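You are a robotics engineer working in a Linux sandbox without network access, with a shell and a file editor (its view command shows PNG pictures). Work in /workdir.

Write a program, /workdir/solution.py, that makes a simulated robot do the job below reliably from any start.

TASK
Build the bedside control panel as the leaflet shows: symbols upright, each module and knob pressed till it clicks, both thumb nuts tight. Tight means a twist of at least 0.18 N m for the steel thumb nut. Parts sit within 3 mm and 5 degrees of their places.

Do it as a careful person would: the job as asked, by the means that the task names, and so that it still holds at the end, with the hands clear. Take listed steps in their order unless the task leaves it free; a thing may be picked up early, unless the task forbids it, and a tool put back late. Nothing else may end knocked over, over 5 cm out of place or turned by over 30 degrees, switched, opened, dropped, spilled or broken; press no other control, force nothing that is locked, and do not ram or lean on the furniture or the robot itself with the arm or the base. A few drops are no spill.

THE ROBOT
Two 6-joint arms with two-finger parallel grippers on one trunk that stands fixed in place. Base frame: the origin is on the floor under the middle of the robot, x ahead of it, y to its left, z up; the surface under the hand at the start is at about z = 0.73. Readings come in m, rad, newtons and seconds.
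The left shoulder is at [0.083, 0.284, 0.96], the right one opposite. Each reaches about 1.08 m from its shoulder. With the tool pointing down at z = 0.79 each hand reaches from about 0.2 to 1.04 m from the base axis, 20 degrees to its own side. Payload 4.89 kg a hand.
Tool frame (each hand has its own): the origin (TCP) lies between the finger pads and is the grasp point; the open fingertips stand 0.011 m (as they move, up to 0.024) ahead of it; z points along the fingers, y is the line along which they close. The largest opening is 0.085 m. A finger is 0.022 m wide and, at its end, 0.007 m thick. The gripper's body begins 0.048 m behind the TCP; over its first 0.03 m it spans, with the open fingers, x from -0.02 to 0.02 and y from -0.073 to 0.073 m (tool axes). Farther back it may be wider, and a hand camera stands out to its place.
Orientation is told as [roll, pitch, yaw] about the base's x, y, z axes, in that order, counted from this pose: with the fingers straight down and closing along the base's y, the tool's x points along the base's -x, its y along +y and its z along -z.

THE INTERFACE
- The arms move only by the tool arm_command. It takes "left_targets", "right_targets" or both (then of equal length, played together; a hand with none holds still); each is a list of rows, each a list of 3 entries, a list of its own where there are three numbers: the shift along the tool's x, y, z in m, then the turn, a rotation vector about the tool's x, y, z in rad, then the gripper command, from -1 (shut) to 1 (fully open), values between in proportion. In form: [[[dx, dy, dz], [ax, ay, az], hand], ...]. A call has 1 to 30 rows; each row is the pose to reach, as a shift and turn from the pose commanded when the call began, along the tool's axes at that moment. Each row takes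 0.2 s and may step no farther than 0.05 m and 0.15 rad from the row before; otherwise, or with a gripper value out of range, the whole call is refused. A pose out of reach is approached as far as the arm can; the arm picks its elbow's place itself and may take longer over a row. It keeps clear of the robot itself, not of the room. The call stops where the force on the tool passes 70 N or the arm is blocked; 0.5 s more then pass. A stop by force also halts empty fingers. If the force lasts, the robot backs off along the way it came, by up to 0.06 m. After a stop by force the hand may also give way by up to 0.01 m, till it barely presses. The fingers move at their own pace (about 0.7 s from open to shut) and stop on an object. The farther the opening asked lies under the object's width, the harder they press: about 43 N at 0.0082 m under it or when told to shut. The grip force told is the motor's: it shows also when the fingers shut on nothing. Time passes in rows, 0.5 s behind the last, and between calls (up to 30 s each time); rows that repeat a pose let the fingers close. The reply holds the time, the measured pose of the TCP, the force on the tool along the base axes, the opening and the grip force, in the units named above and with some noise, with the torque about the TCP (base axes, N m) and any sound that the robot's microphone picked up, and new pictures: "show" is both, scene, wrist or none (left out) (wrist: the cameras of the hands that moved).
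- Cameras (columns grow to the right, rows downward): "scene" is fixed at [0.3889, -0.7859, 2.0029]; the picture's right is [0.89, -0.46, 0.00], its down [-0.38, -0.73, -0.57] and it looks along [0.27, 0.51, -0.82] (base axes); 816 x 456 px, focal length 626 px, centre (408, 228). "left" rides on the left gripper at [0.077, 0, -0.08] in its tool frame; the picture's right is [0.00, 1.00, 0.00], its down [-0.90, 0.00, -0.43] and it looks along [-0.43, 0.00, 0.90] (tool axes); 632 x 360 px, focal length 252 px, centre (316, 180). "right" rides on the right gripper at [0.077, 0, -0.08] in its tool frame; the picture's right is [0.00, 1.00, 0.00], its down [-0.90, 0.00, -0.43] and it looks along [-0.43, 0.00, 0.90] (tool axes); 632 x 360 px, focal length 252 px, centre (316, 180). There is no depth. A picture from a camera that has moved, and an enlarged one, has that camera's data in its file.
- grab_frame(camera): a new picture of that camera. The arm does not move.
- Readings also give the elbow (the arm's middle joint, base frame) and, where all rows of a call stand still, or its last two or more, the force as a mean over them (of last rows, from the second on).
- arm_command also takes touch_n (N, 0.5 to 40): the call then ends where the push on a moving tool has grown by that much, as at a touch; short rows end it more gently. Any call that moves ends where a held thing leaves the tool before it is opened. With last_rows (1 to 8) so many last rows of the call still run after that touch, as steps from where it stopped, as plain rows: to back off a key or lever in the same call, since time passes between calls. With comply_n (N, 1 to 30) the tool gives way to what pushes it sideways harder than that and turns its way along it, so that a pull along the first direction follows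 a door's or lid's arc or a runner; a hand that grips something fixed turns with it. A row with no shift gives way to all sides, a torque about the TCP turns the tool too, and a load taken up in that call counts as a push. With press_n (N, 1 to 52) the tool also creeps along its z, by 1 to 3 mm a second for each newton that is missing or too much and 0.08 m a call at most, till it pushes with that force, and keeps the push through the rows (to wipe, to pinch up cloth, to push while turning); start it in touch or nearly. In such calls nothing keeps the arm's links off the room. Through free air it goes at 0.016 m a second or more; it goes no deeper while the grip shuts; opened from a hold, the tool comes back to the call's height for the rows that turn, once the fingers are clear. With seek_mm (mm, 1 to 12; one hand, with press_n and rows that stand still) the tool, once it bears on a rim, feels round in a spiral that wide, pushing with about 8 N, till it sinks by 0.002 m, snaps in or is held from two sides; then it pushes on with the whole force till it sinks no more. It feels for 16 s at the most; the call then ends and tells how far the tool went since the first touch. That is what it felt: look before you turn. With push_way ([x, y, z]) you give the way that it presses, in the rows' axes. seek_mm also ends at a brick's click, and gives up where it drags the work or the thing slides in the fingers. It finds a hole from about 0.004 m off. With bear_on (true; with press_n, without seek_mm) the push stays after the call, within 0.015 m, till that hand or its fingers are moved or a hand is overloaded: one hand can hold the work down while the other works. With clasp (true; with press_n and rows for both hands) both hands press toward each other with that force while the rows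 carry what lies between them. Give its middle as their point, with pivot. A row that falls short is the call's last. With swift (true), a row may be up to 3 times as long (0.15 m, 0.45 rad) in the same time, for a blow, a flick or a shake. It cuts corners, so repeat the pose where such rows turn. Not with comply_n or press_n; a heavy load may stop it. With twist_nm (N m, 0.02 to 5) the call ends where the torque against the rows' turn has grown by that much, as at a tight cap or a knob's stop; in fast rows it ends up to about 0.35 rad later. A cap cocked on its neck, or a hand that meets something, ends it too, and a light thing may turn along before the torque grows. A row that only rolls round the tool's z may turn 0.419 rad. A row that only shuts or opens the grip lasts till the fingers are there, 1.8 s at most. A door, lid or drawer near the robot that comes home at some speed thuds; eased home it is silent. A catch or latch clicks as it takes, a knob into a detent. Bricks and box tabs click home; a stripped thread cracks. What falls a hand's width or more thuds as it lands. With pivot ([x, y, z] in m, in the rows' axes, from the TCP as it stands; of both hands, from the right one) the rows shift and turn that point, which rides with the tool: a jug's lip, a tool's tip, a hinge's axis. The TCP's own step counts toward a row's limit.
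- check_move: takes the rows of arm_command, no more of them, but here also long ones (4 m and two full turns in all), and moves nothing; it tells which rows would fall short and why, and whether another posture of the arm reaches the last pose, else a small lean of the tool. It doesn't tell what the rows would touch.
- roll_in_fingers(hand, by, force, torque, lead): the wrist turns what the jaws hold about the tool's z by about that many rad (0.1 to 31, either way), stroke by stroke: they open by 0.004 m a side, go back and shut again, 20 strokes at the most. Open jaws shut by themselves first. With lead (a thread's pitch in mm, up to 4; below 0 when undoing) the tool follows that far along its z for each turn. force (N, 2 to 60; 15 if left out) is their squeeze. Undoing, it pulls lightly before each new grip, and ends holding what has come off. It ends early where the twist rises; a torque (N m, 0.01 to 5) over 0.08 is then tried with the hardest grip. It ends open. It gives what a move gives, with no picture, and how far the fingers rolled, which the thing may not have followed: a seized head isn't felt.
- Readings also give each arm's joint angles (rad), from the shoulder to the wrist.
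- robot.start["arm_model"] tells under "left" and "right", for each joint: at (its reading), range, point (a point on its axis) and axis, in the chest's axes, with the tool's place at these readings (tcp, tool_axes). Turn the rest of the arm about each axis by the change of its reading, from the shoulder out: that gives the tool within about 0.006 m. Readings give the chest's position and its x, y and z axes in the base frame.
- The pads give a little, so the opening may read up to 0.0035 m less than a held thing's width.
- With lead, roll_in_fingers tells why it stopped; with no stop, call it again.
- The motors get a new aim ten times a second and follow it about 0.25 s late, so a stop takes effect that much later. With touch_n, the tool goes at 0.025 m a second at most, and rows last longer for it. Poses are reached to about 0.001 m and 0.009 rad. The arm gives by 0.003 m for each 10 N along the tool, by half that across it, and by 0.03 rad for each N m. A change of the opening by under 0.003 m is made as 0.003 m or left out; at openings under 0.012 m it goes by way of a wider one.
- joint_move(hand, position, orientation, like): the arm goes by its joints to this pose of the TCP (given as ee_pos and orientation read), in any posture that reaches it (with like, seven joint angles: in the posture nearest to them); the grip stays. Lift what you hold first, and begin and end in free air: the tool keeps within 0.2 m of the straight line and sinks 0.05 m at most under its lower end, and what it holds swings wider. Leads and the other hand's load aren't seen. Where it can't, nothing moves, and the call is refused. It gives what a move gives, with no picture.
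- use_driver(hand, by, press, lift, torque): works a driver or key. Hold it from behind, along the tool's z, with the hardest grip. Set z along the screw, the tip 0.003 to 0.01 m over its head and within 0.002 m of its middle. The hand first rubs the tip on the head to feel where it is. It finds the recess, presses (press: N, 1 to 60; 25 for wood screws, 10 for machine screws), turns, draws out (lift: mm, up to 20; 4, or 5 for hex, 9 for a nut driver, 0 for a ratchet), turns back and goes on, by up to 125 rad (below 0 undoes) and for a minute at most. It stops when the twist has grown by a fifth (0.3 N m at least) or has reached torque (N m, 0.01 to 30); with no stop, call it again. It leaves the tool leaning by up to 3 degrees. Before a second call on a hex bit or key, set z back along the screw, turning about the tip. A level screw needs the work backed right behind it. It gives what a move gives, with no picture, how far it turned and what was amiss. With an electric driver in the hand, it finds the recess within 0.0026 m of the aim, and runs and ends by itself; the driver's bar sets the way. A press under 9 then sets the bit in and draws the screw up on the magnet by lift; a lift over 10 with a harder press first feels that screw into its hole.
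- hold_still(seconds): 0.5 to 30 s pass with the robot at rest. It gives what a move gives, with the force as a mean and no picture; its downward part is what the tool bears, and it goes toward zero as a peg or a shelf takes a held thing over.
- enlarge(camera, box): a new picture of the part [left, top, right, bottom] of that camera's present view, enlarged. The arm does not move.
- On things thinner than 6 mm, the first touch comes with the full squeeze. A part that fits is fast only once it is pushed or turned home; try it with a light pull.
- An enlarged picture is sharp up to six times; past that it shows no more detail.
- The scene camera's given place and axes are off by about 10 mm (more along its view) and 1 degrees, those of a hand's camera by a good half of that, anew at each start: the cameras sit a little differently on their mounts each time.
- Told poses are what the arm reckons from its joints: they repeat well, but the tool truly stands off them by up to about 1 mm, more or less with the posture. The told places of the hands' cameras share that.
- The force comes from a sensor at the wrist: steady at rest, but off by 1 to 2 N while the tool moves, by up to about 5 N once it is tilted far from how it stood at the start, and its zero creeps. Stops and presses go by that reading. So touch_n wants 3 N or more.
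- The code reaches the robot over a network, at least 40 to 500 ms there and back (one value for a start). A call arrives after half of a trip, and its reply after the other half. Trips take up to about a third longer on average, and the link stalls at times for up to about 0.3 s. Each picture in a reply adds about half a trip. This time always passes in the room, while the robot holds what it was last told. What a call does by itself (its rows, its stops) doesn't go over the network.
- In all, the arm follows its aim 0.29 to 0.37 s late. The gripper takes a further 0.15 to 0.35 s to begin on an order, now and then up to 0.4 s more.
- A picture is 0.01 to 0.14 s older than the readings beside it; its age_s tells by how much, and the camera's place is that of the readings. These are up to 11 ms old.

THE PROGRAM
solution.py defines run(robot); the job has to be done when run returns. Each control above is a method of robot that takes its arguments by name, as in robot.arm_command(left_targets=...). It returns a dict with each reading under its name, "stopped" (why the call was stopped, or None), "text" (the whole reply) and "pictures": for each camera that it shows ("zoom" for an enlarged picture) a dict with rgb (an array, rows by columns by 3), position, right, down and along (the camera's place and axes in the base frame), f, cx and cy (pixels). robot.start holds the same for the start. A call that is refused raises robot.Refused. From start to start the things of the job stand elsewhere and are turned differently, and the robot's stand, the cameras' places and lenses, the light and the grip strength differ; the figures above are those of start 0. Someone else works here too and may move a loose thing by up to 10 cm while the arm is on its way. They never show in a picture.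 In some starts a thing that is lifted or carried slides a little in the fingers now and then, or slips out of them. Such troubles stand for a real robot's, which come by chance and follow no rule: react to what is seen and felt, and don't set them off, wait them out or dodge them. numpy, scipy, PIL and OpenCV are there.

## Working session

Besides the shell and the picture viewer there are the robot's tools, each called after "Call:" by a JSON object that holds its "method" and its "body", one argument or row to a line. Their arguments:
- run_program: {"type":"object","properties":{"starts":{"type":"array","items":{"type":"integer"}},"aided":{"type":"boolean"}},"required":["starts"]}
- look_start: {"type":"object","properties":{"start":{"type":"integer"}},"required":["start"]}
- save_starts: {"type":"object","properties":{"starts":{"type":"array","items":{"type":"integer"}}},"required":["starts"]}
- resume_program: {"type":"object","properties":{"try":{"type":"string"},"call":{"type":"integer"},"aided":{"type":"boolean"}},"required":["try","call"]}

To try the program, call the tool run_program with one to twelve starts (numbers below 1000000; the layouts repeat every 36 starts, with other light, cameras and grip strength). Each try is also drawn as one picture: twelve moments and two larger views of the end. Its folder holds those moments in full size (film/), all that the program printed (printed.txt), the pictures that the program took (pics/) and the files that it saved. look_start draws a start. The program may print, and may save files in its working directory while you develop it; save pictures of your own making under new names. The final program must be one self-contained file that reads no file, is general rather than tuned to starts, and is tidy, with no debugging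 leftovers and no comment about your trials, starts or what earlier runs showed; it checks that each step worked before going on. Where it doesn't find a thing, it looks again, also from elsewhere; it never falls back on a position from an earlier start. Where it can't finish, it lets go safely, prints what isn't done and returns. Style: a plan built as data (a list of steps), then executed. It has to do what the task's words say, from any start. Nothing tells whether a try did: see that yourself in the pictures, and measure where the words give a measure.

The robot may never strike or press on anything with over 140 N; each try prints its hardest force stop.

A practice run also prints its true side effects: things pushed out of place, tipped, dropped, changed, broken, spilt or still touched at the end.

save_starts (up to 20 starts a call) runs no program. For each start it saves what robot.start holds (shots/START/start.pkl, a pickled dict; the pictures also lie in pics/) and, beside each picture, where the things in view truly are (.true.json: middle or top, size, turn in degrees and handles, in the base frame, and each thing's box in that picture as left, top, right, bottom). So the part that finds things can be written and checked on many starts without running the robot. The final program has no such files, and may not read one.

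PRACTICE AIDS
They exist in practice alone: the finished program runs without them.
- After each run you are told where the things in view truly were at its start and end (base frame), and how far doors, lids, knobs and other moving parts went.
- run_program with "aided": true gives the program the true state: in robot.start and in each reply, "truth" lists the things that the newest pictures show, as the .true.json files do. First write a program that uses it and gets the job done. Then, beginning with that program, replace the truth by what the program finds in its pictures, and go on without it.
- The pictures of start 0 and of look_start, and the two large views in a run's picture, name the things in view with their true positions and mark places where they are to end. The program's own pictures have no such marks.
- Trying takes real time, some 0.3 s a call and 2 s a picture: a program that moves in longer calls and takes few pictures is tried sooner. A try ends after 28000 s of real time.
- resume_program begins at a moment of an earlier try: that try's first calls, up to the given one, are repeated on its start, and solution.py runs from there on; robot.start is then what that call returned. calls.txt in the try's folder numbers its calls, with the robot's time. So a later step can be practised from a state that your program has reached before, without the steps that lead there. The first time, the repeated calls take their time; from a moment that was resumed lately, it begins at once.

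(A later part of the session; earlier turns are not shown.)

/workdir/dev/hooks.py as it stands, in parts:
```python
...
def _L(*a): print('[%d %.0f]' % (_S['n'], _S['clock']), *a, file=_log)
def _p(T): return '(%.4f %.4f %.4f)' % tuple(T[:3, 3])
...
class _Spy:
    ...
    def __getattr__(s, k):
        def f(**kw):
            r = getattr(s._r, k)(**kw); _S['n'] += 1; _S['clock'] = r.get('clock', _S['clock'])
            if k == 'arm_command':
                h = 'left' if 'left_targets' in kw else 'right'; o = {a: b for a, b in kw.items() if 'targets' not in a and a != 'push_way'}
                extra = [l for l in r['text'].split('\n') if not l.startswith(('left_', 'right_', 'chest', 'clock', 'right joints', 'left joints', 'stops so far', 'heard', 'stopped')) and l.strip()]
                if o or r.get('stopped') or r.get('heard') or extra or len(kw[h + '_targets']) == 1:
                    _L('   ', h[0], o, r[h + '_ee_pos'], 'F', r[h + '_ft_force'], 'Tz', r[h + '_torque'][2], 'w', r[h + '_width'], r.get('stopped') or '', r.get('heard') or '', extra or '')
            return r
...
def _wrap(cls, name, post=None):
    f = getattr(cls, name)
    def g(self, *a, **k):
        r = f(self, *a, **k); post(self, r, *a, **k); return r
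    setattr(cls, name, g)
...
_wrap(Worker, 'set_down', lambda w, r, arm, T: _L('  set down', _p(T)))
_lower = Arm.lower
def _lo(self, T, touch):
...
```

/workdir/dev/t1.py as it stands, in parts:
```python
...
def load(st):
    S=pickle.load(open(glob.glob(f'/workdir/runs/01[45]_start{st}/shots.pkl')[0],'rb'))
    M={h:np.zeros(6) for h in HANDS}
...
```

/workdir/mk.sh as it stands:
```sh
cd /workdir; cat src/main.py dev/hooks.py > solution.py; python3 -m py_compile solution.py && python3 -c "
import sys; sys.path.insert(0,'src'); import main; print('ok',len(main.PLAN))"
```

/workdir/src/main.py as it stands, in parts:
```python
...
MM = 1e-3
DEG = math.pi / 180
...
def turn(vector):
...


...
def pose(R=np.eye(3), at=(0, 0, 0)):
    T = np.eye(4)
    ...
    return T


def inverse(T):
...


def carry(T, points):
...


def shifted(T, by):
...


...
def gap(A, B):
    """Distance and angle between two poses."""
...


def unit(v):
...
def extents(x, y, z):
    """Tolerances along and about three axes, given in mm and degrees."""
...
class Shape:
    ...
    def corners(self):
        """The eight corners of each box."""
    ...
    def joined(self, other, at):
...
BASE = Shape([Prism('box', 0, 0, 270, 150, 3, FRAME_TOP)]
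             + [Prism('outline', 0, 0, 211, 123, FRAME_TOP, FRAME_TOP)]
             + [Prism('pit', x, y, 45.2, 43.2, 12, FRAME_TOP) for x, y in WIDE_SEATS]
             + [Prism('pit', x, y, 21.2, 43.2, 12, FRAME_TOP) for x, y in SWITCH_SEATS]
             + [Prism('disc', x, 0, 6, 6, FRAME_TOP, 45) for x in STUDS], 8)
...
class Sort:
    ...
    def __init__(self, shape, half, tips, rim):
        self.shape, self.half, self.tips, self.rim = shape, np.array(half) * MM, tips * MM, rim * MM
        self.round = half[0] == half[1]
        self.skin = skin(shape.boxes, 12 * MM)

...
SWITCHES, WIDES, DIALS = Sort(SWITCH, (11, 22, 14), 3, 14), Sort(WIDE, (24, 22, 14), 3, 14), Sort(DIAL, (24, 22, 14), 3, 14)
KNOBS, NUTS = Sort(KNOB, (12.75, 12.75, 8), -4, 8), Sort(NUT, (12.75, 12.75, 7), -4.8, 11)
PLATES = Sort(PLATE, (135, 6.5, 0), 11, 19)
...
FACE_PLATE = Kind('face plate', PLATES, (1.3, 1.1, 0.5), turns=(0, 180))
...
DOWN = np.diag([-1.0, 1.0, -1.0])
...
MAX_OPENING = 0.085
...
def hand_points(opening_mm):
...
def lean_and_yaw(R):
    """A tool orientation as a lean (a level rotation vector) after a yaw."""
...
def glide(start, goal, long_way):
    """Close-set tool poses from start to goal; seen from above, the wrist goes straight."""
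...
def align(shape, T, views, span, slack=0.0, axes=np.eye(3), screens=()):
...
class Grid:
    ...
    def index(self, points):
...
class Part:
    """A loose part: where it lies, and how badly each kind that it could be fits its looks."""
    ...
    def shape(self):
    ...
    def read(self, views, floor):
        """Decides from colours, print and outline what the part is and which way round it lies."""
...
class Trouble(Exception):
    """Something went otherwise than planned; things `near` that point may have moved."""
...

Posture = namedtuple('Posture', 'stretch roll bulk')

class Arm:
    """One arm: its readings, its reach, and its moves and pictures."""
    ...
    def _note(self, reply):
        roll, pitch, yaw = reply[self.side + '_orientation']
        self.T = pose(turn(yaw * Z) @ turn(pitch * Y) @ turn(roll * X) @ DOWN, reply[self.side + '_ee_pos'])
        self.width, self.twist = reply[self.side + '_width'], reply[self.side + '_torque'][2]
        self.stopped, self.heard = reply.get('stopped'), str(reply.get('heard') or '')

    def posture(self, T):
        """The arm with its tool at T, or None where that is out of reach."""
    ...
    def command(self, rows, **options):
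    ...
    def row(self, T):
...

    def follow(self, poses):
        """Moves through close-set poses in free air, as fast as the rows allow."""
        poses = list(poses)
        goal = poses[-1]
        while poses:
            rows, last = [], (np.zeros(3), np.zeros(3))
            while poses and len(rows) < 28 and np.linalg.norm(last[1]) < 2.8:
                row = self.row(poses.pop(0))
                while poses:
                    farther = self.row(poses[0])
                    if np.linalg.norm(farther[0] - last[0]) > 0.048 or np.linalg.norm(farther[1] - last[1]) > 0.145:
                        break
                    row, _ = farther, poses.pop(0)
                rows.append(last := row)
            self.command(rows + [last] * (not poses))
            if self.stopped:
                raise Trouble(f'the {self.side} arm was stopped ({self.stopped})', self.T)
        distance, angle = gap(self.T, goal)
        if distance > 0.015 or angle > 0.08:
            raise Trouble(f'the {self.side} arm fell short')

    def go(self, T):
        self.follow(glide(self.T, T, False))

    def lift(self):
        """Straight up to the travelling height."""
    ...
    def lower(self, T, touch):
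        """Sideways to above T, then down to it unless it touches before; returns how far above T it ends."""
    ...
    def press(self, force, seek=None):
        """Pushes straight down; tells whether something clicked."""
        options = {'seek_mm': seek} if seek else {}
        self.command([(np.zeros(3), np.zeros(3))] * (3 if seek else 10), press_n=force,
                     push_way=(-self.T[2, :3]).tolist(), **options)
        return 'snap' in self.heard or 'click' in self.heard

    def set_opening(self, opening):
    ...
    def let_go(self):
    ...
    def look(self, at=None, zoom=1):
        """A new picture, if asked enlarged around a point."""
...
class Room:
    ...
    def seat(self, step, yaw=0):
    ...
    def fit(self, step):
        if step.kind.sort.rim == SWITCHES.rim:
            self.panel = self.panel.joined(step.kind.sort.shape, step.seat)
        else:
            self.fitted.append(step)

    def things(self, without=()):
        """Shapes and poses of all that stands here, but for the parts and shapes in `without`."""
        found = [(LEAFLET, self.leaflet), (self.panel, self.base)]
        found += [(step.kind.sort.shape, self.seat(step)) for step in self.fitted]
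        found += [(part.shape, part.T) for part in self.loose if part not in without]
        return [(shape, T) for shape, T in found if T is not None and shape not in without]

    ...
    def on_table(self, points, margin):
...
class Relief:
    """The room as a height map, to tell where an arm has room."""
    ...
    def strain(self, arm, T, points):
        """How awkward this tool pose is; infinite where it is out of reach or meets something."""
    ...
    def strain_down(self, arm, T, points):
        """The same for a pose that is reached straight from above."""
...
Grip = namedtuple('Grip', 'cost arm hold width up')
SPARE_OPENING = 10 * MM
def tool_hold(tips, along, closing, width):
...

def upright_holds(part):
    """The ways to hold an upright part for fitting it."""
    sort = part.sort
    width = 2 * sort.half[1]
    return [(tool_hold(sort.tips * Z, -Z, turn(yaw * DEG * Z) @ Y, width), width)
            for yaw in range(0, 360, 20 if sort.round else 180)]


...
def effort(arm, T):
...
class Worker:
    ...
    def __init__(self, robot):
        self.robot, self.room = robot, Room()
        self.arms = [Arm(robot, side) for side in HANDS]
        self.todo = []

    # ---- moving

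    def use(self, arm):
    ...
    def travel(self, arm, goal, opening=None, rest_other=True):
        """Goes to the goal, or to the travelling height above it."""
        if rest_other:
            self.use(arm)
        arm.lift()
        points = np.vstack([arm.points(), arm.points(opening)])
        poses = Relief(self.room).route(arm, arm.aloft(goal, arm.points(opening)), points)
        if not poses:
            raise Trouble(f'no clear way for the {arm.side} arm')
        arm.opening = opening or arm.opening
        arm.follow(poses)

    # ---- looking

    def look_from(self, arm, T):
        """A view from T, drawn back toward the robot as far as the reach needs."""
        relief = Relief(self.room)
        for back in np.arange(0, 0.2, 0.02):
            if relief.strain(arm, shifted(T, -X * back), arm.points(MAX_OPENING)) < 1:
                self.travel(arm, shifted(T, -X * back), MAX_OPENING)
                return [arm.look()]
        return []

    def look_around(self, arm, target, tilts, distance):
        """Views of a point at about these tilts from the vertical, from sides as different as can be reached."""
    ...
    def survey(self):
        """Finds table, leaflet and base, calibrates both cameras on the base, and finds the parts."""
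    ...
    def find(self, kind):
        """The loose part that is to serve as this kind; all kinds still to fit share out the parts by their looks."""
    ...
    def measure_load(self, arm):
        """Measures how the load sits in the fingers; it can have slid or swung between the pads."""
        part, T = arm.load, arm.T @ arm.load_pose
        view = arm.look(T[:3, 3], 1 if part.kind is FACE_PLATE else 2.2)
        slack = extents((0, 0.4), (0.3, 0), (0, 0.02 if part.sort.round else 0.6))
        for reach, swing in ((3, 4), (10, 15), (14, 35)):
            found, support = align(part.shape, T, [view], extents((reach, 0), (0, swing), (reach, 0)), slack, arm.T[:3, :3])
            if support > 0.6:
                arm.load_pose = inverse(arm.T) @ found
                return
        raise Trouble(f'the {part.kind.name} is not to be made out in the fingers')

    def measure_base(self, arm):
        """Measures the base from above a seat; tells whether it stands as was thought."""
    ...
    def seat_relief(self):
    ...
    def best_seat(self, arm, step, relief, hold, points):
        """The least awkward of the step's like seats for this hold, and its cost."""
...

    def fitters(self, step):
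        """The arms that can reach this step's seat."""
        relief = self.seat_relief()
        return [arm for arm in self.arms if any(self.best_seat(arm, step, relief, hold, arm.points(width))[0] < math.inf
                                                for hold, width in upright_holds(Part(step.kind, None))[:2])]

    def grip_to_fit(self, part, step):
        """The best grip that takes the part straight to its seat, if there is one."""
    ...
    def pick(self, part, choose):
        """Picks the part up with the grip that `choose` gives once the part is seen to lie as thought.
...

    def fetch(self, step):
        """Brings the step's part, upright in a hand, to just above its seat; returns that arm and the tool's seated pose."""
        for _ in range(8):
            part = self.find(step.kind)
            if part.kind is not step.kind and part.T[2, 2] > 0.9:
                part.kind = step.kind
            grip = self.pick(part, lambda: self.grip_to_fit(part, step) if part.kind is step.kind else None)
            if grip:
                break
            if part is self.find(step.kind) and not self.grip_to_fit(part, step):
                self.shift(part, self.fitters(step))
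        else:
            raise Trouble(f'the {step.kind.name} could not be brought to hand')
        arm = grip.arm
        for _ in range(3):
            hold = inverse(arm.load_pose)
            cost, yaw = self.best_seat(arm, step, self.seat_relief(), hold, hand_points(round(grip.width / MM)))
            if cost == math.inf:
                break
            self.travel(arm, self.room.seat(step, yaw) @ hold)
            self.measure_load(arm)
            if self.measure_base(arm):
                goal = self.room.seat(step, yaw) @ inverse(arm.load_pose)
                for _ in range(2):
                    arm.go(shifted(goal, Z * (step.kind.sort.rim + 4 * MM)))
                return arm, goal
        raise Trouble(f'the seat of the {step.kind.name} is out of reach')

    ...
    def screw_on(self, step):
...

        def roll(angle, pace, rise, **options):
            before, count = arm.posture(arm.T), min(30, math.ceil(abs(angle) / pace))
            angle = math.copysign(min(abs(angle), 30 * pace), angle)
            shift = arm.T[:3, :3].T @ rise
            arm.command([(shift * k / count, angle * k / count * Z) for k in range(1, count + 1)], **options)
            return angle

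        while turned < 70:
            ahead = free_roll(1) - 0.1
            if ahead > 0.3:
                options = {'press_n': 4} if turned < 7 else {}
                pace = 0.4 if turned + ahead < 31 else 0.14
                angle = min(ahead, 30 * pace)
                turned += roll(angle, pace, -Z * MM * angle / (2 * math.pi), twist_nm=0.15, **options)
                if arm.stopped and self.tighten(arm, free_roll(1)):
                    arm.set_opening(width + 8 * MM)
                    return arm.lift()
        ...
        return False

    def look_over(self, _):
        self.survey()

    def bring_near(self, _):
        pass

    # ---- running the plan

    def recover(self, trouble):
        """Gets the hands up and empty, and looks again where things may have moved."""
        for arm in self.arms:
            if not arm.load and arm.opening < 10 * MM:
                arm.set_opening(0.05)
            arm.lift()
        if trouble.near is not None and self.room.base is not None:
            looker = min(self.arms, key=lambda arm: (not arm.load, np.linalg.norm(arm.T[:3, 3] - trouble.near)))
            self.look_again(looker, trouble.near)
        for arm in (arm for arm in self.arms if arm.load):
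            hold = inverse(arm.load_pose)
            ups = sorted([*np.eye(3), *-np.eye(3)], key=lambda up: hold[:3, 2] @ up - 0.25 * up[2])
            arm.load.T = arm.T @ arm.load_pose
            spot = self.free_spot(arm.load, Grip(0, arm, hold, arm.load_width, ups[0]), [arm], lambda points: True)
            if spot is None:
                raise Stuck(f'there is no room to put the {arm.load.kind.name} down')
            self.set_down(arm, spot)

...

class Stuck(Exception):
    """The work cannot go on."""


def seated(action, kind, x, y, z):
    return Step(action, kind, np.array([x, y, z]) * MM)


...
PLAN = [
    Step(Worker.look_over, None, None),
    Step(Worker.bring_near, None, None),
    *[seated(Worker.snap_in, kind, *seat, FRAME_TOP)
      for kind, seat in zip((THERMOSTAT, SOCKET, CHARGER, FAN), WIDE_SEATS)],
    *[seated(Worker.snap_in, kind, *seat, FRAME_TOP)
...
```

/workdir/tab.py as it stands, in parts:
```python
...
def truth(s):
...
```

```bash
cd /workdir; cat > dev/reach.py <<'E'
import sys,pickle; sys.path[:0]=['/workdir','/workdir/src']
from main import *
from tab import truth
class R:
    def __init__(s,n): s.start=pickle.load(open('/workdir/shots/%d/start.pkl'%n,'rb'))
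for n in range(36):
    t=truth(n); 
    w=Worker(R(n))
    b=[x for x in t if 'base' in x['name']]
    if not b: print(n,'nobase'); continue
    b=b[0]
    w.room.base=pose(turn(b['yaw']*DEG*Z),(*b['centre'][:2],0.73))
    out=[]
    for st in PLAN[2:]:
        best=9
        for a in w.arms:
            for yaw in st.kind.turns:
                for hold,wd in upright_holds(Part(st.kind,None))[:2]:
                    T=w.room.seat(st,yaw)@hold; p=a.posture(shifted(T,Z*0.05))
                    if p: best=min(best,p.stretch)
        out.append(best)
    far=max(x['centre'][0] for x in t if x['size'][0]<0.3 and x['centre'][2]<0.76)
    print(n,b['centre'][:2],b['yaw'],'max stretch %.3f'%max(out),'n out',sum(o>1 for o in out),'farthest %.2f'%far, [x['centre'][:2] for x in t if 'plate' in x['name']])
E
python3 dev/reach.py
```

```text
0 [0.675, -0.075] -113.0 max stretch 0.688 n out 0 farthest 1.01 [[0.834, -0.457]]
1 [0.867, 0.001] -98.0 max stretch 9.000 n out 5 farthest 1.00 [[0.936, -0.365]]
2 [0.605, -0.001] 8.0 max stretch 0.677 n out 0 farthest 0.90 [[0.871, -0.474]]
3 [0.745, -0.009] -96.0 max stretch 0.726 n out 0 farthest 1.04 [[0.785, -0.391]]
4 [0.565, -0.102] -166.0 max stretch 0.611 n out 0 farthest 0.98 [[0.692, -0.415]]
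5 [0.87, -0.023] -172.0 max stretch 9.000 n out 8 farthest 1.04 [[0.759, -0.43]]
6 [0.6, -0.112] -99.0 max stretch 0.599 n out 0 farthest 0.78 [[0.717, -0.453]]
7 [0.659, -0.102] 126.0 max stretch 0.627 n out 0 farthest 1.02 [[0.734, -0.452]]
8 [0.624, 0.02] 3.0 max stretch 0.689 n out 0 farthest 0.95 [[0.837, -0.441]]
9 [0.727, -0.053] -96.0 max stretch 0.715 n out 0 farthest 0.91 [[0.686, -0.513]]
10 [0.786, -0.102] -83.0 max stretch 0.750 n out 0 farthest 1.05 [[0.821, -0.45]]
11 [0.782, -0.018] -90.0 max stretch 0.759 n out 0 farthest 0.94 [[0.866, -0.41]]
12 [0.782, -0.068] -90.0 max stretch 0.762 n out 0 farthest 1.06 [[0.865, -0.469]]
13 [0.629, -0.081] -49.0 max stretch 0.614 n out 0 farthest 0.84 [[0.522, -0.429]]
14 [0.534, -0.025] 173.0 max stretch 0.605 n out 0 farthest 0.76 [[0.577, -0.404]]
15 [0.62, -0.01] -2.0 max stretch 0.692 n out 0 farthest 0.96 [[0.621, -0.387]]
16 [0.64, -0.066] 42.0 max stretch 0.682 n out 0 farthest 1.07 [[0.799, -0.425]]
17 [0.732, -0.067] -90.0 max stretch 0.718 n out 0 farthest 0.97 [[0.782, -0.43]]
18 [0.563, -0.084] -90.0 max stretch 0.579 n out 0 farthest 0.79 [[0.697, -0.465]]
19 [0.785, -0.06] -89.0 max stretch 0.759 n out 0 farthest 1.03 [[0.665, -0.437]]
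20 [0.682, -0.068] -90.0 max stretch 0.676 n out 0 farthest 0.95 [[0.903, -0.459]]
21 [0.534, -0.058] 6.0 max stretch 0.602 n out 0 farthest 0.82 [[0.664, -0.469]]
22 [0.682, -0.068] -90.0 max stretch 0.676 n out 0 farthest 0.88 [[0.734, -0.472]]
23 [0.679, 0.017] 96.0 max stretch 0.671 n out 0 farthest 0.94 [[0.669, -0.391]]
24 [0.782, -0.068] -90.0 max stretch 0.762 n out 0 farthest 0.95 [[0.828, -0.43]]
25 [0.682, -0.068] -90.0 max stretch 0.676 n out 0 farthest 0.98 [[0.721, -0.471]]
26 [0.723, -0.077] 179.0 max stretch 0.753 n out 0 farthest 1.09 [[0.823, -0.387]]
27 [0.605, -0.061] 87.0 max stretch 0.615 n out 0 farthest 1.08 [[0.772, -0.436]]
28 [0.745, -0.089] 94.0 max stretch 0.724 n out 0 farthest 0.95 [[0.619, -0.463]]
29 [0.571, 0.004] -57.0 max stretch 0.595 n out 0 farthest 1.05 [[0.903, -0.344]]
30 [0.676, 0.002] -32.0 max stretch 0.712 n out 0 farthest 0.99 [[0.886, -0.438]]
31 [0.645, -0.073] 179.0 max stretch 0.684 n out 0 farthest 0.97 [[0.813, -0.462]]
32 [0.781, -0.121] -4.0 max stretch 0.789 n out 0 farthest 0.89 [[0.617, -0.468]]
33 [0.671, -0.083] -87.0 max stretch 0.665 n out 0 farthest 0.91 [[0.839, -0.392]]
34 [0.678, -0.077] -94.0 max stretch 0.680 n out 0 farthest 1.02 [[0.879, -0.424]]
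35 [0.768, -0.074] 173.0 max stretch 0.791 n out 0 farthest 1.05 [[0.758, -0.439]]
```

```bash
cd /workdir; cp src/main.py dev/main_v1.py; python3 - <<'E'
import re
s=open('src/main.py').read()
def rep(a,b,n=1):
    global s
    assert s.count(a)>=1,a
    assert n!=1 or s.count(a)==1,(s.count(a),a)
    s=s.replace(a,b)

rep('''    def follow(self, poses):
        """Moves through close-set poses in free air, as fast as the rows allow."""''','''    def follow(self, poses, repeats=3):
        """Moves through close-set poses in free air, as fast as the rows allow."""''')
rep('''        distance, angle = gap(self.T, goal)
        if distance > 0.015 or angle > 0.08:
            raise Trouble(f'the {self.side} arm fell short')
''','''        distance, angle = gap(self.T, goal)
        if repeats and 6 * MM < distance < 0.04:  # a push leaves the arm's aim behind its pose
            self.follow(glide(self.T, goal, False), repeats - 1)
        elif distance > 0.015 or angle > 0.08:
            raise Trouble(f'the {self.side} arm fell short')
''')
rep('''Posture = namedtuple(''','''class Stuck(Exception):
    """The work cannot go on."""


Posture = namedtuple(''')
rep('''class Stuck(Exception):
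    """The work cannot go on."""


def seated(''','''def seated(''')
rep('''        self.round = half[0] == half[1]
''','''        self.round, self.module = half[0] == half[1], half[2] == 14
''')
rep('''        if step.kind.sort.rim == SWITCHES.rim:
            self.panel = self.panel.joined(step.kind.sort.shape, step.seat)
        else:
            self.fitted.append(step)
''','''        self.fitted.append(step)
        if step.kind.sort.module:
            self.panel = self.panel.joined(step.kind.sort.shape, step.seat)
''')
rep('''for step in self.fitted]
''','''for step in self.fitted if not step.kind.sort.module]
''')
rep('''        arm.opening = opening or arm.opening
        arm.follow(poses)
''','''        arm.opening = opening or arm.opening
        arm.follow(poses)

    def hover(self, arm, step, hold, opening=None):
        """Goes above the step's seat with this hold on its part, and measures the base; returns the part's seat."""
        for _ in range(3):
            points = hand_points(round((opening or arm.load_width) / MM))
            cost, yaw = self.best_seat(arm, step, self.seat_relief(), hold, points)
            if cost == math.inf:
                break
            self.travel(arm, self.room.seat(step, yaw) @ hold, opening)
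            if self.measure_base(arm):
                return self.room.seat(step, yaw)
        raise Trouble(f'the seat of the {step.kind.name} is out of reach')
''')

# in-hand measuring with print check
rep('''        for reach, swing in ((3, 4), (10, 15), (14, 35)):
            found, support = align(part.shape, T, [view], extents((reach, 0), (0, swing), (reach, 0)), slack, arm.T[:3, :3])
            if support > 0.6:
                arm.load_pose = inverse(arm.T) @ found
                return
        raise Trouble(f'the {part.kind.name} is not to be made out in the fingers')
''','''        for reach, swing in ((3, 2), (10, 15), (14, 35)):
            found, support = align(part.shape, T, [view], extents((reach, 0), (0, swing), (reach, 0)), slack, arm.T[:3, :3])
            if support > 0.6:
                arm.load_pose = inverse(arm.T) @ found
                return view
        raise Trouble(f'the {part.kind.name} is not to be made out in the fingers')

    def check_print(self, arm, view):
        """Makes sure that no other symbol, and no upside-down one, fits the held module's face clearly better."""
        part, T = arm.load, arm.T @ arm.load_pose
        own = print_match(part.kind, T, [view]) or 0
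        for kind, flip in itertools.product(part.misfit, Part.FLIPS[:2]):
            if (print_match(kind, T @ flip, [view]) or 0) > max(own + 0.2, 0.5):
                raise Trouble(f'the part in the fingers is not an upright {part.kind.name}')

    def sits(self, arm, step):
        """Looks from above whether the step's part is on its seat, or no more than a push or a thread above it."""
        sort, seat = step.kind.sort, self.room.seat(step)
        view = arm.look(seat[:3, 3], 1 if sort is PLATES else 2)
        view.screens += [(self.room.base, self.room.panel.boxes - [[0], [MM]])]
        T, support = align(sort.shape, shifted(seat, Z * sort.rim / 3), [view], extents((1, 0), (1, 0), (sort.rim / MM / 2, 0)),
                           extents((0, 0.5), (0, 0.5), (0, 0 if sort.round else 1)))
        if sort.module:
            return (print_match(step.kind, T, [view]) or 0) > 0.35
        return support > (0.72 if sort is PLATES else 0.55)

    def resume(self, step):
        """After a trouble: if the step's part is on its seat already, returns the arm that is now above it."""
        for arm in sorted(self.fitters(step), key=lambda arm: effort(arm, self.room.seat(step)))[:1] if self.troubled else ():
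            hold, width = upright_holds(step.kind.sort)[0]
            self.hover(arm, step, min((h for h, _ in upright_holds(step.kind.sort)[:2]), key=lambda h: self.best_seat(
                arm, step, self.seat_relief(), h, arm.points(width))), width + SPARE_OPENING)
            if self.sits(arm, step):
                return arm
        return None
''')
rep('''def upright_holds(part):
    """The ways to hold an upright part for fitting it."""
    sort = part.sort
''','''def upright_holds(sort):
    """The ways to hold an upright part for fitting it."""
''')
rep('upright_holds(part)','upright_holds(part.sort)',2)

rep('''    def fitters(self, step):
        """The arms that can reach this step's seat."""
        relief = self.seat_relief()
        return [arm for arm in self.arms if any(self.best_seat(arm, step, relief, hold, arm.points(width))[0] < math.inf
                                                for hold, width in upright_holds(Part(step.kind, None))[:2])]
''','''    def seat_grips(self, step, relief=None):
        """The grips with which this step's seat is in reach, the easiest first."""
        relief = relief or self.seat_relief()
        grips = [Grip(self.best_seat(arm, step, relief, hold, hand_points(round((width + SPARE_OPENING) / MM)))[0], arm, hold, width, Z)
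                 for arm, (hold, width) in itertools.product(self.arms, upright_holds(step.kind.sort)[:2])]
        return sorted((grip for grip in grips if grip.cost < math.inf), key=lambda grip: grip.cost)

    def seats_within(self, limit, shift=np.zeros(3)):
        """Whether all the seats still to fill can be reached at less than this cost, were the base shifted."""
        room, base = self.room, self.room.base
        relief = Relief(room, [room.panel, *room.loose])
        room.base = shifted(base, shift)
        within = all(any(grip.cost < limit for grip in self.seat_grips(step, relief)) for step in self.todo if step.kind)
        room.base = base
        return within

    def base_grips(self):
        """The grips for sliding the base: on a rib between two empty pockets, or on a fitted part."""
        holds = []
        empty = [step for step in self.todo if step.kind and step.kind.sort.module]
        for a, b in zip(empty, empty[1:]):
            if a.seat[1] == b.seat[1]:
                width = b.seat[0] - a.seat[0] - 2 * a.kind.sort.shape.boxes[0, 1, 0] - 1.2 * MM
                holds += [(tool_hold((a.seat + b.seat) / 2 - 7.5 * MM * Z, turn(lean * DEG * X) @ -Z, side * X, width), width)
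                          for side, lean in itertools.product((1, -1), range(-30, 31, 15))]
        plates = [step for step in self.room.fitted if step.kind is FACE_PLATE]
        for step in plates or self.room.fitted:
            holds += [(pose(at=step.seat) @ hold, width) for hold, width in upright_holds(step.kind.sort)]
        relief, grips = self.seat_relief(), []
        for arm, (hold, width) in itertools.product(self.arms, holds):
            cost = relief.strain_down(arm, self.room.base @ hold, arm.points(width + SPARE_OPENING))
            grips.append(Grip(cost + 10 * np.linalg.norm(hold[:2, 3]) + 4 * (1 + hold[2, 2]), arm, hold, width, Z))
        return sorted((grip for grip in grips if grip.cost < math.inf), key=lambda grip: grip.cost)
''')
rep('''    def resume(self, step):
        """After a trouble: if the step's part is on its seat already, returns the arm that is now above it."""
        for arm in sorted(self.fitters(step), key=lambda arm: effort(arm, self.room.seat(step)))[:1] if self.troubled else ():
            hold, width = upright_holds(step.kind.sort)[0]
            self.hover(arm, step, min((h for h, _ in upright_holds(step.kind.sort)[:2]), key=lambda h: self.best_seat(
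                arm, step, self.seat_relief(), h, arm.points(width))), width + SPARE_OPENING)
            if self.sits(arm, step):
                return arm
        return None
''','''    def already_on(self, step):
        """If the step's part was left on its seat by an earlier attempt, returns the arm that is now above it."""
        for grip in self.seat_grips(step)[:1] if self.left_hand_over is step else ():
            self.hover(grip.arm, step, grip.hold, grip.width + SPARE_OPENING)
            if self.sits(grip.arm, step):
                return grip.arm
        return None
''')
s=s.replace('self.left_hand_over','self.carried_to')
rep('''        self.todo = []

''','''        self.todo = []
        self.carried_to = None  # the step whose part was last taken toward its seat

''')

i=s.index('    def fetch(self, step):'); j=s.index('    # ---- running the plan')
s=s[:i]+'''    def slide_base(self, shift):
        """Draws the base over the table by a level shift."""
        for _ in range(3):
            grips = self.base_grips()
            if not grips:
                raise Stuck('the base is out of reach')
            _, arm, hold, width, _ = grips[0]
            self.travel(arm, self.room.base @ hold, width + SPARE_OPENING)
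            if self.measure_base(arm):
                break
        goal = self.room.base @ hold
        if arm.lower(goal, 6) > 3 * MM:
            raise Trouble('the fingers met something at the base', goal)
        arm.set_opening(0)
        start = arm.T
        if abs(arm.width - width) < 3.5 * MM:
            arm.command([arm.row(shifted(start, shift * f)) for f in np.linspace(0.1, 1, 10)], touch_n=25)
        self.room.base = arm.T @ inverse(start) @ self.room.base
        arm.set_opening(width + SPARE_OPENING)
        arm.lift()
        self.measure_base(arm)

    def fetch(self, step):
        """Brings the step's part, upright in a hand, to just above its seat; returns that arm and the tool's seated pose."""
        if not self.seat_grips(step):
            self.bring_near(step)
        for _ in range(8):
            part = self.find(step.kind)
            if part.kind is not step.kind and part.T[2, 2] > 0.9:
                part.kind = step.kind
            grip = self.pick(part, lambda: self.grip_to_fit(part, step) if part.kind is step.kind else None)
            if grip:
                break
            if part is self.find(step.kind) and not self.grip_to_fit(part, step):
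                self.shift(part, {grip.arm for grip in self.seat_grips(step)})
        else:
            raise Trouble(f'the {step.kind.name} could not be brought to hand')
        arm, self.carried_to = grip.arm, step
        seat = self.hover(arm, step, inverse(arm.load_pose))
        view = self.measure_load(arm)
        if part.sort.module:
            self.check_print(arm, view)
        goal = seat @ inverse(arm.load_pose)
        for _ in range(2):
            arm.go(shifted(goal, Z * (part.sort.rim + 4 * MM)))
        return arm, goal

    def press_on_top(self, arm, step):
        """Presses a part home with the fingertips; tells whether it clicked or stands at its height."""
        sort, seat = step.kind.sort, self.room.seat(step)
        arm.opening = 4 * MM if sort.round else 16 * MM
        closing = seat[:3, :3].T @ arm.T[:3, 1]
        goal = seat @ tool_hold(sort.half[2] * Z, -Z, unit((closing if sort.round else np.rint(closing)) * [1, 1, 0]), arm.opening)
        arm.go(shifted(goal, Z * (sort.rim + 15 * MM)))
        home = False
        if arm.lower(shifted(goal, -3 * MM * Z), 5) < sort.rim + 1.5 * MM:
            home = arm.press(30) or abs(arm.T[2, 3] - goal[2, 3]) < 1.2 * MM
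        arm.opening = 2 * sort.half[1] + SPARE_OPENING
        arm.go(shifted(goal, Z * (sort.rim + 25 * MM)))
        return home

    def run_down(self, arm, step, turned):
        """Turns a nut on its stud, stroke by stroke, till it is tight. `turned` is how far it has gone already."""
        width = 2 * NUTS.half[1]
        grasp = (self.room.seat(step) @ tool_hold(2 * MM * Z, -Z, Y, width))[:3, 3]
        relief, points = self.seat_relief(), arm.points(width + 8 * MM)

        def free_roll(way):
            poses = (pose(arm.T[:3, :3] @ turn(way * 0.1 * k * Z), grasp + 4 * MM * Z) for k in range(1, 60))
            return 0.1 * len(list(itertools.takewhile(lambda T: relief.strain(arm, T, points) < math.inf, poses))) - 0.1

        def roll(angle, pace, sink=0.0, **options):
            count = math.ceil(abs(angle) / pace)
            down = -sink * arm.T[2, :3]
            arm.command([(down * k / count, angle * k / count * Z) for k in range(1, count + 1)], **options)

        while turned < 70:
            if arm.opening or free_roll(1) < 0.9:
                arm.set_opening(width + 8 * MM)
                if free_roll(-1) > 0.1:
                    roll(-free_roll(-1), 0.4)
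                arm.lower(pose(turn(lean_and_yaw(arm.T[:3, :3])[1] * Z) @ DOWN, grasp), 8)
                arm.set_opening(0)
                if abs(arm.width - width) > 3 * MM:
                    raise Trouble('the thumb nut is not between the fingers', arm.T)
            pace = 0.4 if turned + free_roll(1) < 31 else 0.14
            angle = min(max(free_roll(1), 0.1), 29 * pace)
            roll(angle, pace, MM * angle / (2 * math.pi), twist_nm=0.15, **({'press_n': 4} if turned < 7 else {}))
            turned += angle
            if arm.stopped and self.tighten(arm, free_roll(1)):
                return
        raise Stuck('the thumb nut turns without getting tight')

    def tighten(self, arm, room_to_turn):
        """Turns on in small steps; tells whether the twist has come to what a tight nut needs, with room to spare."""
        for _ in range(min(10, int(room_to_turn / 0.06))):
            if arm.twist > 0.3:
                arm.command([(np.zeros(3), np.zeros(3))] * 2)
                if arm.twist > 0.3:
                    return True
            arm.command([(np.zeros(3), 0.06 * Z)])
        return False

    def confirm(self, arm, step):
        arm.lift()
        self.measure_base(arm)
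        if not self.sits(arm, step):
            raise Trouble(f'the {step.kind.name} does not show on its seat', self.room.seat(step))

    # ---- the steps

    def look_over(self, _):
        self.survey()

    def bring_near(self, _):
        """Slides the base toward the robot, clearing its way first, where some of its seats are out of reach."""
        room = self.room
        outline = carry(room.base, BASE.corners()[0])

        def room_beside(shift, points):
            way = cv2.convexHull(np.vstack([outline, outline + shift])[:, :2].astype(np.float32))
            return np.array([-cv2.pointPolygonTest(way, (float(x), float(y)), True) for x, y, _ in points])

        def in_the_way(shift):
            return [part for part in room.loose if room_beside(shift, carry(part.T, part.sort.skin)).min() < 15 * MM]

        if self.seats_within(1.2):
            return
        shifts = [np.array([-x, y, 0]) for x in np.arange(0.02, 0.32, 0.02) for y in (0, -0.04, 0.04, -0.08, 0.08)]
        shifts.sort(key=lambda shift: np.linalg.norm(shift) + 0.03 * len(in_the_way(shift)))
        shift = next((s for s in shifts if room.on_table(outline + s, 0.02).all() and self.seats_within(0.5, s)), None)
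        if shift is None:
            raise Stuck('there is no place for the base where all its seats are in reach')
        for _ in range(12):
            for part in in_the_way(shift)[:1]:
                self.shift(part, self.arms, lambda points: room_beside(shift, points) > 0.06 + part.sort.half[0])
        if not in_the_way(shift):
            self.slide_base(shift)
        if not self.seats_within(1.2):
            raise Trouble('the base is still too far off')

    def snap_in(self, step):
        """Sets a module or knob on its seat and presses it till it clicks."""
        arm, clicked, rim = self.already_on(step), False, step.kind.sort.rim
        if not arm:
            arm, goal = self.fetch(step)
            on_rim = arm.lower(shifted(goal, -2 * MM * Z), 4) > rim
            clicked = arm.clicked or arm.press(26, seek=3 if on_rim else None)
            if not clicked and arm.T[2, 3] - goal[2, 3] > rim - 3 * MM:
                raise Trouble(f'the {step.kind.name} did not go in')
            arm.let_go()
            self.confirm(arm, step)
        if not clicked and not self.press_on_top(arm, step):
            raise Trouble(f'the {step.kind.name} did not click')

    def lay_on(self, step):
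        """Lays the face plate over the modules and studs."""
        if self.already_on(step):
            return
        arm, goal = self.fetch(step)
        on_studs = arm.lower(shifted(goal, -3 * MM * Z), 5) > 7 * MM
        arm.press(12, seek=3 if on_studs else None)
        if arm.T[2, 3] - goal[2, 3] > 4 * MM:
            raise Trouble('the face plate did not go down')
        arm.let_go()
        self.confirm(arm, step)

    def screw_on(self, step):
        """Sets a thumb nut on its stud, runs it down and tightens it."""
        arm = self.already_on(step)
        if not arm:
            arm, goal = self.fetch(step)
            if arm.lower(goal, 4) > NUTS.rim - 1.5 * MM:
                arm.press(6, seek=3)
            if arm.T[2, 3] - goal[2, 3] > NUTS.rim - 1.5 * MM:
                raise Trouble('the thumb nut did not find its stud')
        self.run_down(arm, step, 0 if arm.load else 31)
        arm.set_opening(2 * NUTS.half[1] + 8 * MM)
        self.confirm(arm, step)

'''+s[j:]
rep('''        width = 2 * NUTS.half[1]
        grasp =''','''        width, arm.load = 2 * NUTS.half[1], None
        grasp =''')
rep('''        self.stopped, self.heard = reply.get('stopped'), str(reply.get('heard') or '')
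''','''        self.stopped = reply.get('stopped')
        self.clicked = any(sound in str(reply.get('heard')) for sound in ('snap', 'click'))
''')
rep('''        return 'snap' in self.heard or 'click' in self.heard
''','''        return self.clicked
''')
rep('''            if not arm.load and arm.opening < 10 * MM:
                arm.set_opening(0.05)
''','''            if not arm.load and not arm.opening:
                arm.set_opening(min(arm.width + SPARE_OPENING, MAX_OPENING))
''')
rep('''        while turned < 70:
            if arm.opening''','''        limit = turned + 70
        while turned < limit:
            if arm.opening''')
open('src/main.py','w').write(s)

h=open('dev/hooks.py').read()
h=h.replace("or len(kw[h + '_targets']) == 1:","or len(kw[h + '_targets']) == 1 or not any(np.any(r_[:2]) for r_ in kw[h + '_targets']):")
h=h.replace("_lower = Arm.lower","""def _cp(w, r, arm, view):
    T = arm.T @ arm.load_pose
    m = sorted([(round(print_match(k, T @ f, [view]) or 0, 2), k.name[:5], i) for k in arm.load.misfit for i, f in enumerate(Part.FLIPS[:2])])[::-1]
    _L('   print', round(print_match(arm.load.kind, T, [view]) or 0, 2), m[:2])
_wrap(Worker, 'check_print', _cp)
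_pm = print_match
def print_match(kind, T, views):
    m = _pm(kind, T, views)
    if sys._getframe(1).f_code.co_name == 'sits': _L('   seat print', m)
    return m
_wrap(Worker, 'slide_base', lambda w, r, s: _L('  slid', s, _p(w.room.base)))
_lower = Arm.lower""")
open('dev/hooks.py','w').write(h)
E
sh mk.sh; python3 -m pyflakes src/main.py 2>/dev/null; grep -n "fitters" src/main.py
```

```text
ok 19
```

```bash
cd /workdir; python3 - <<'E'
s=open('src/main.py').read()
a='''        for _ in range(2):
            arm.go(shifted(goal, Z * (part.sort.rim + 4 * MM)))
'''
b='''        if arm.lower(shifted(goal, Z * (part.sort.rim + 4 * MM)), 6) > 3 * MM:
            raise Trouble(f'something lies on the seat of the {step.kind.name}', seat)
'''
assert a in s
open('src/main.py','w').write(s.replace(a,b))
E
sh mk.sh; cat > dev/br.py <<'E'
import sys,pickle,time; sys.path[:0]=['/workdir','/workdir/src']
from main import *
from tab import truth
class R:
    def __init__(s,n): s.start=pickle.load(open('/workdir/shots/%d/start.pkl'%n,'rb'))
for n in (1,5,32,35,12):
    t=truth(n); w=Worker(R(n)); w.todo=PLAN[1:]
    b=[x for x in t if 'base' in x['name']][0]
    w.room.base=pose(turn(b['yaw']*DEG*Z),(*b['centre'][:2],0.73)); w.room.table=pose(at=(0.83,0,0.73))
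    def sb(shift):
        g=w.base_grips(); print(n,'slide',shift,len(g),[(round(x.cost,2),x.arm.side,x.hold[:3,3].round(3),x.hold[:3,2].round(2)) for x in g[:2]]); w.room.base=shifted(w.room.base,shift)
    w.slide_base=sb
    t0=time.time(); w.bring_near(None); print(n,time.time()-t0)
E
python3 dev/br.py
```

```text
ok 19
1 slide [-0.06  0.    0.  ] 94 [(np.float64(0.34), 'left', array([ 0.   , -0.034,  0.043]), array([ 0.,  0., -1.])), (np.float64(0.41), 'left', array([0.   , 0.028, 0.042]), array([ 0.  ,  0.26, -0.97]))]
1 0.1846904754638672
5 slide [-0.12 -0.04  0.  ] 96 [(np.float64(0.51), 'right', array([ 0.026, -0.028,  0.042]), array([ 0.  , -0.26, -0.97])), (np.float64(0.51), 'right', array([ 0.026, -0.028,  0.042]), array([ 0.  , -0.26, -0.97]))]
5 0.37305212020874023
32 0.05359935760498047
35 0.05384683609008789
12 0.05517411231994629
```

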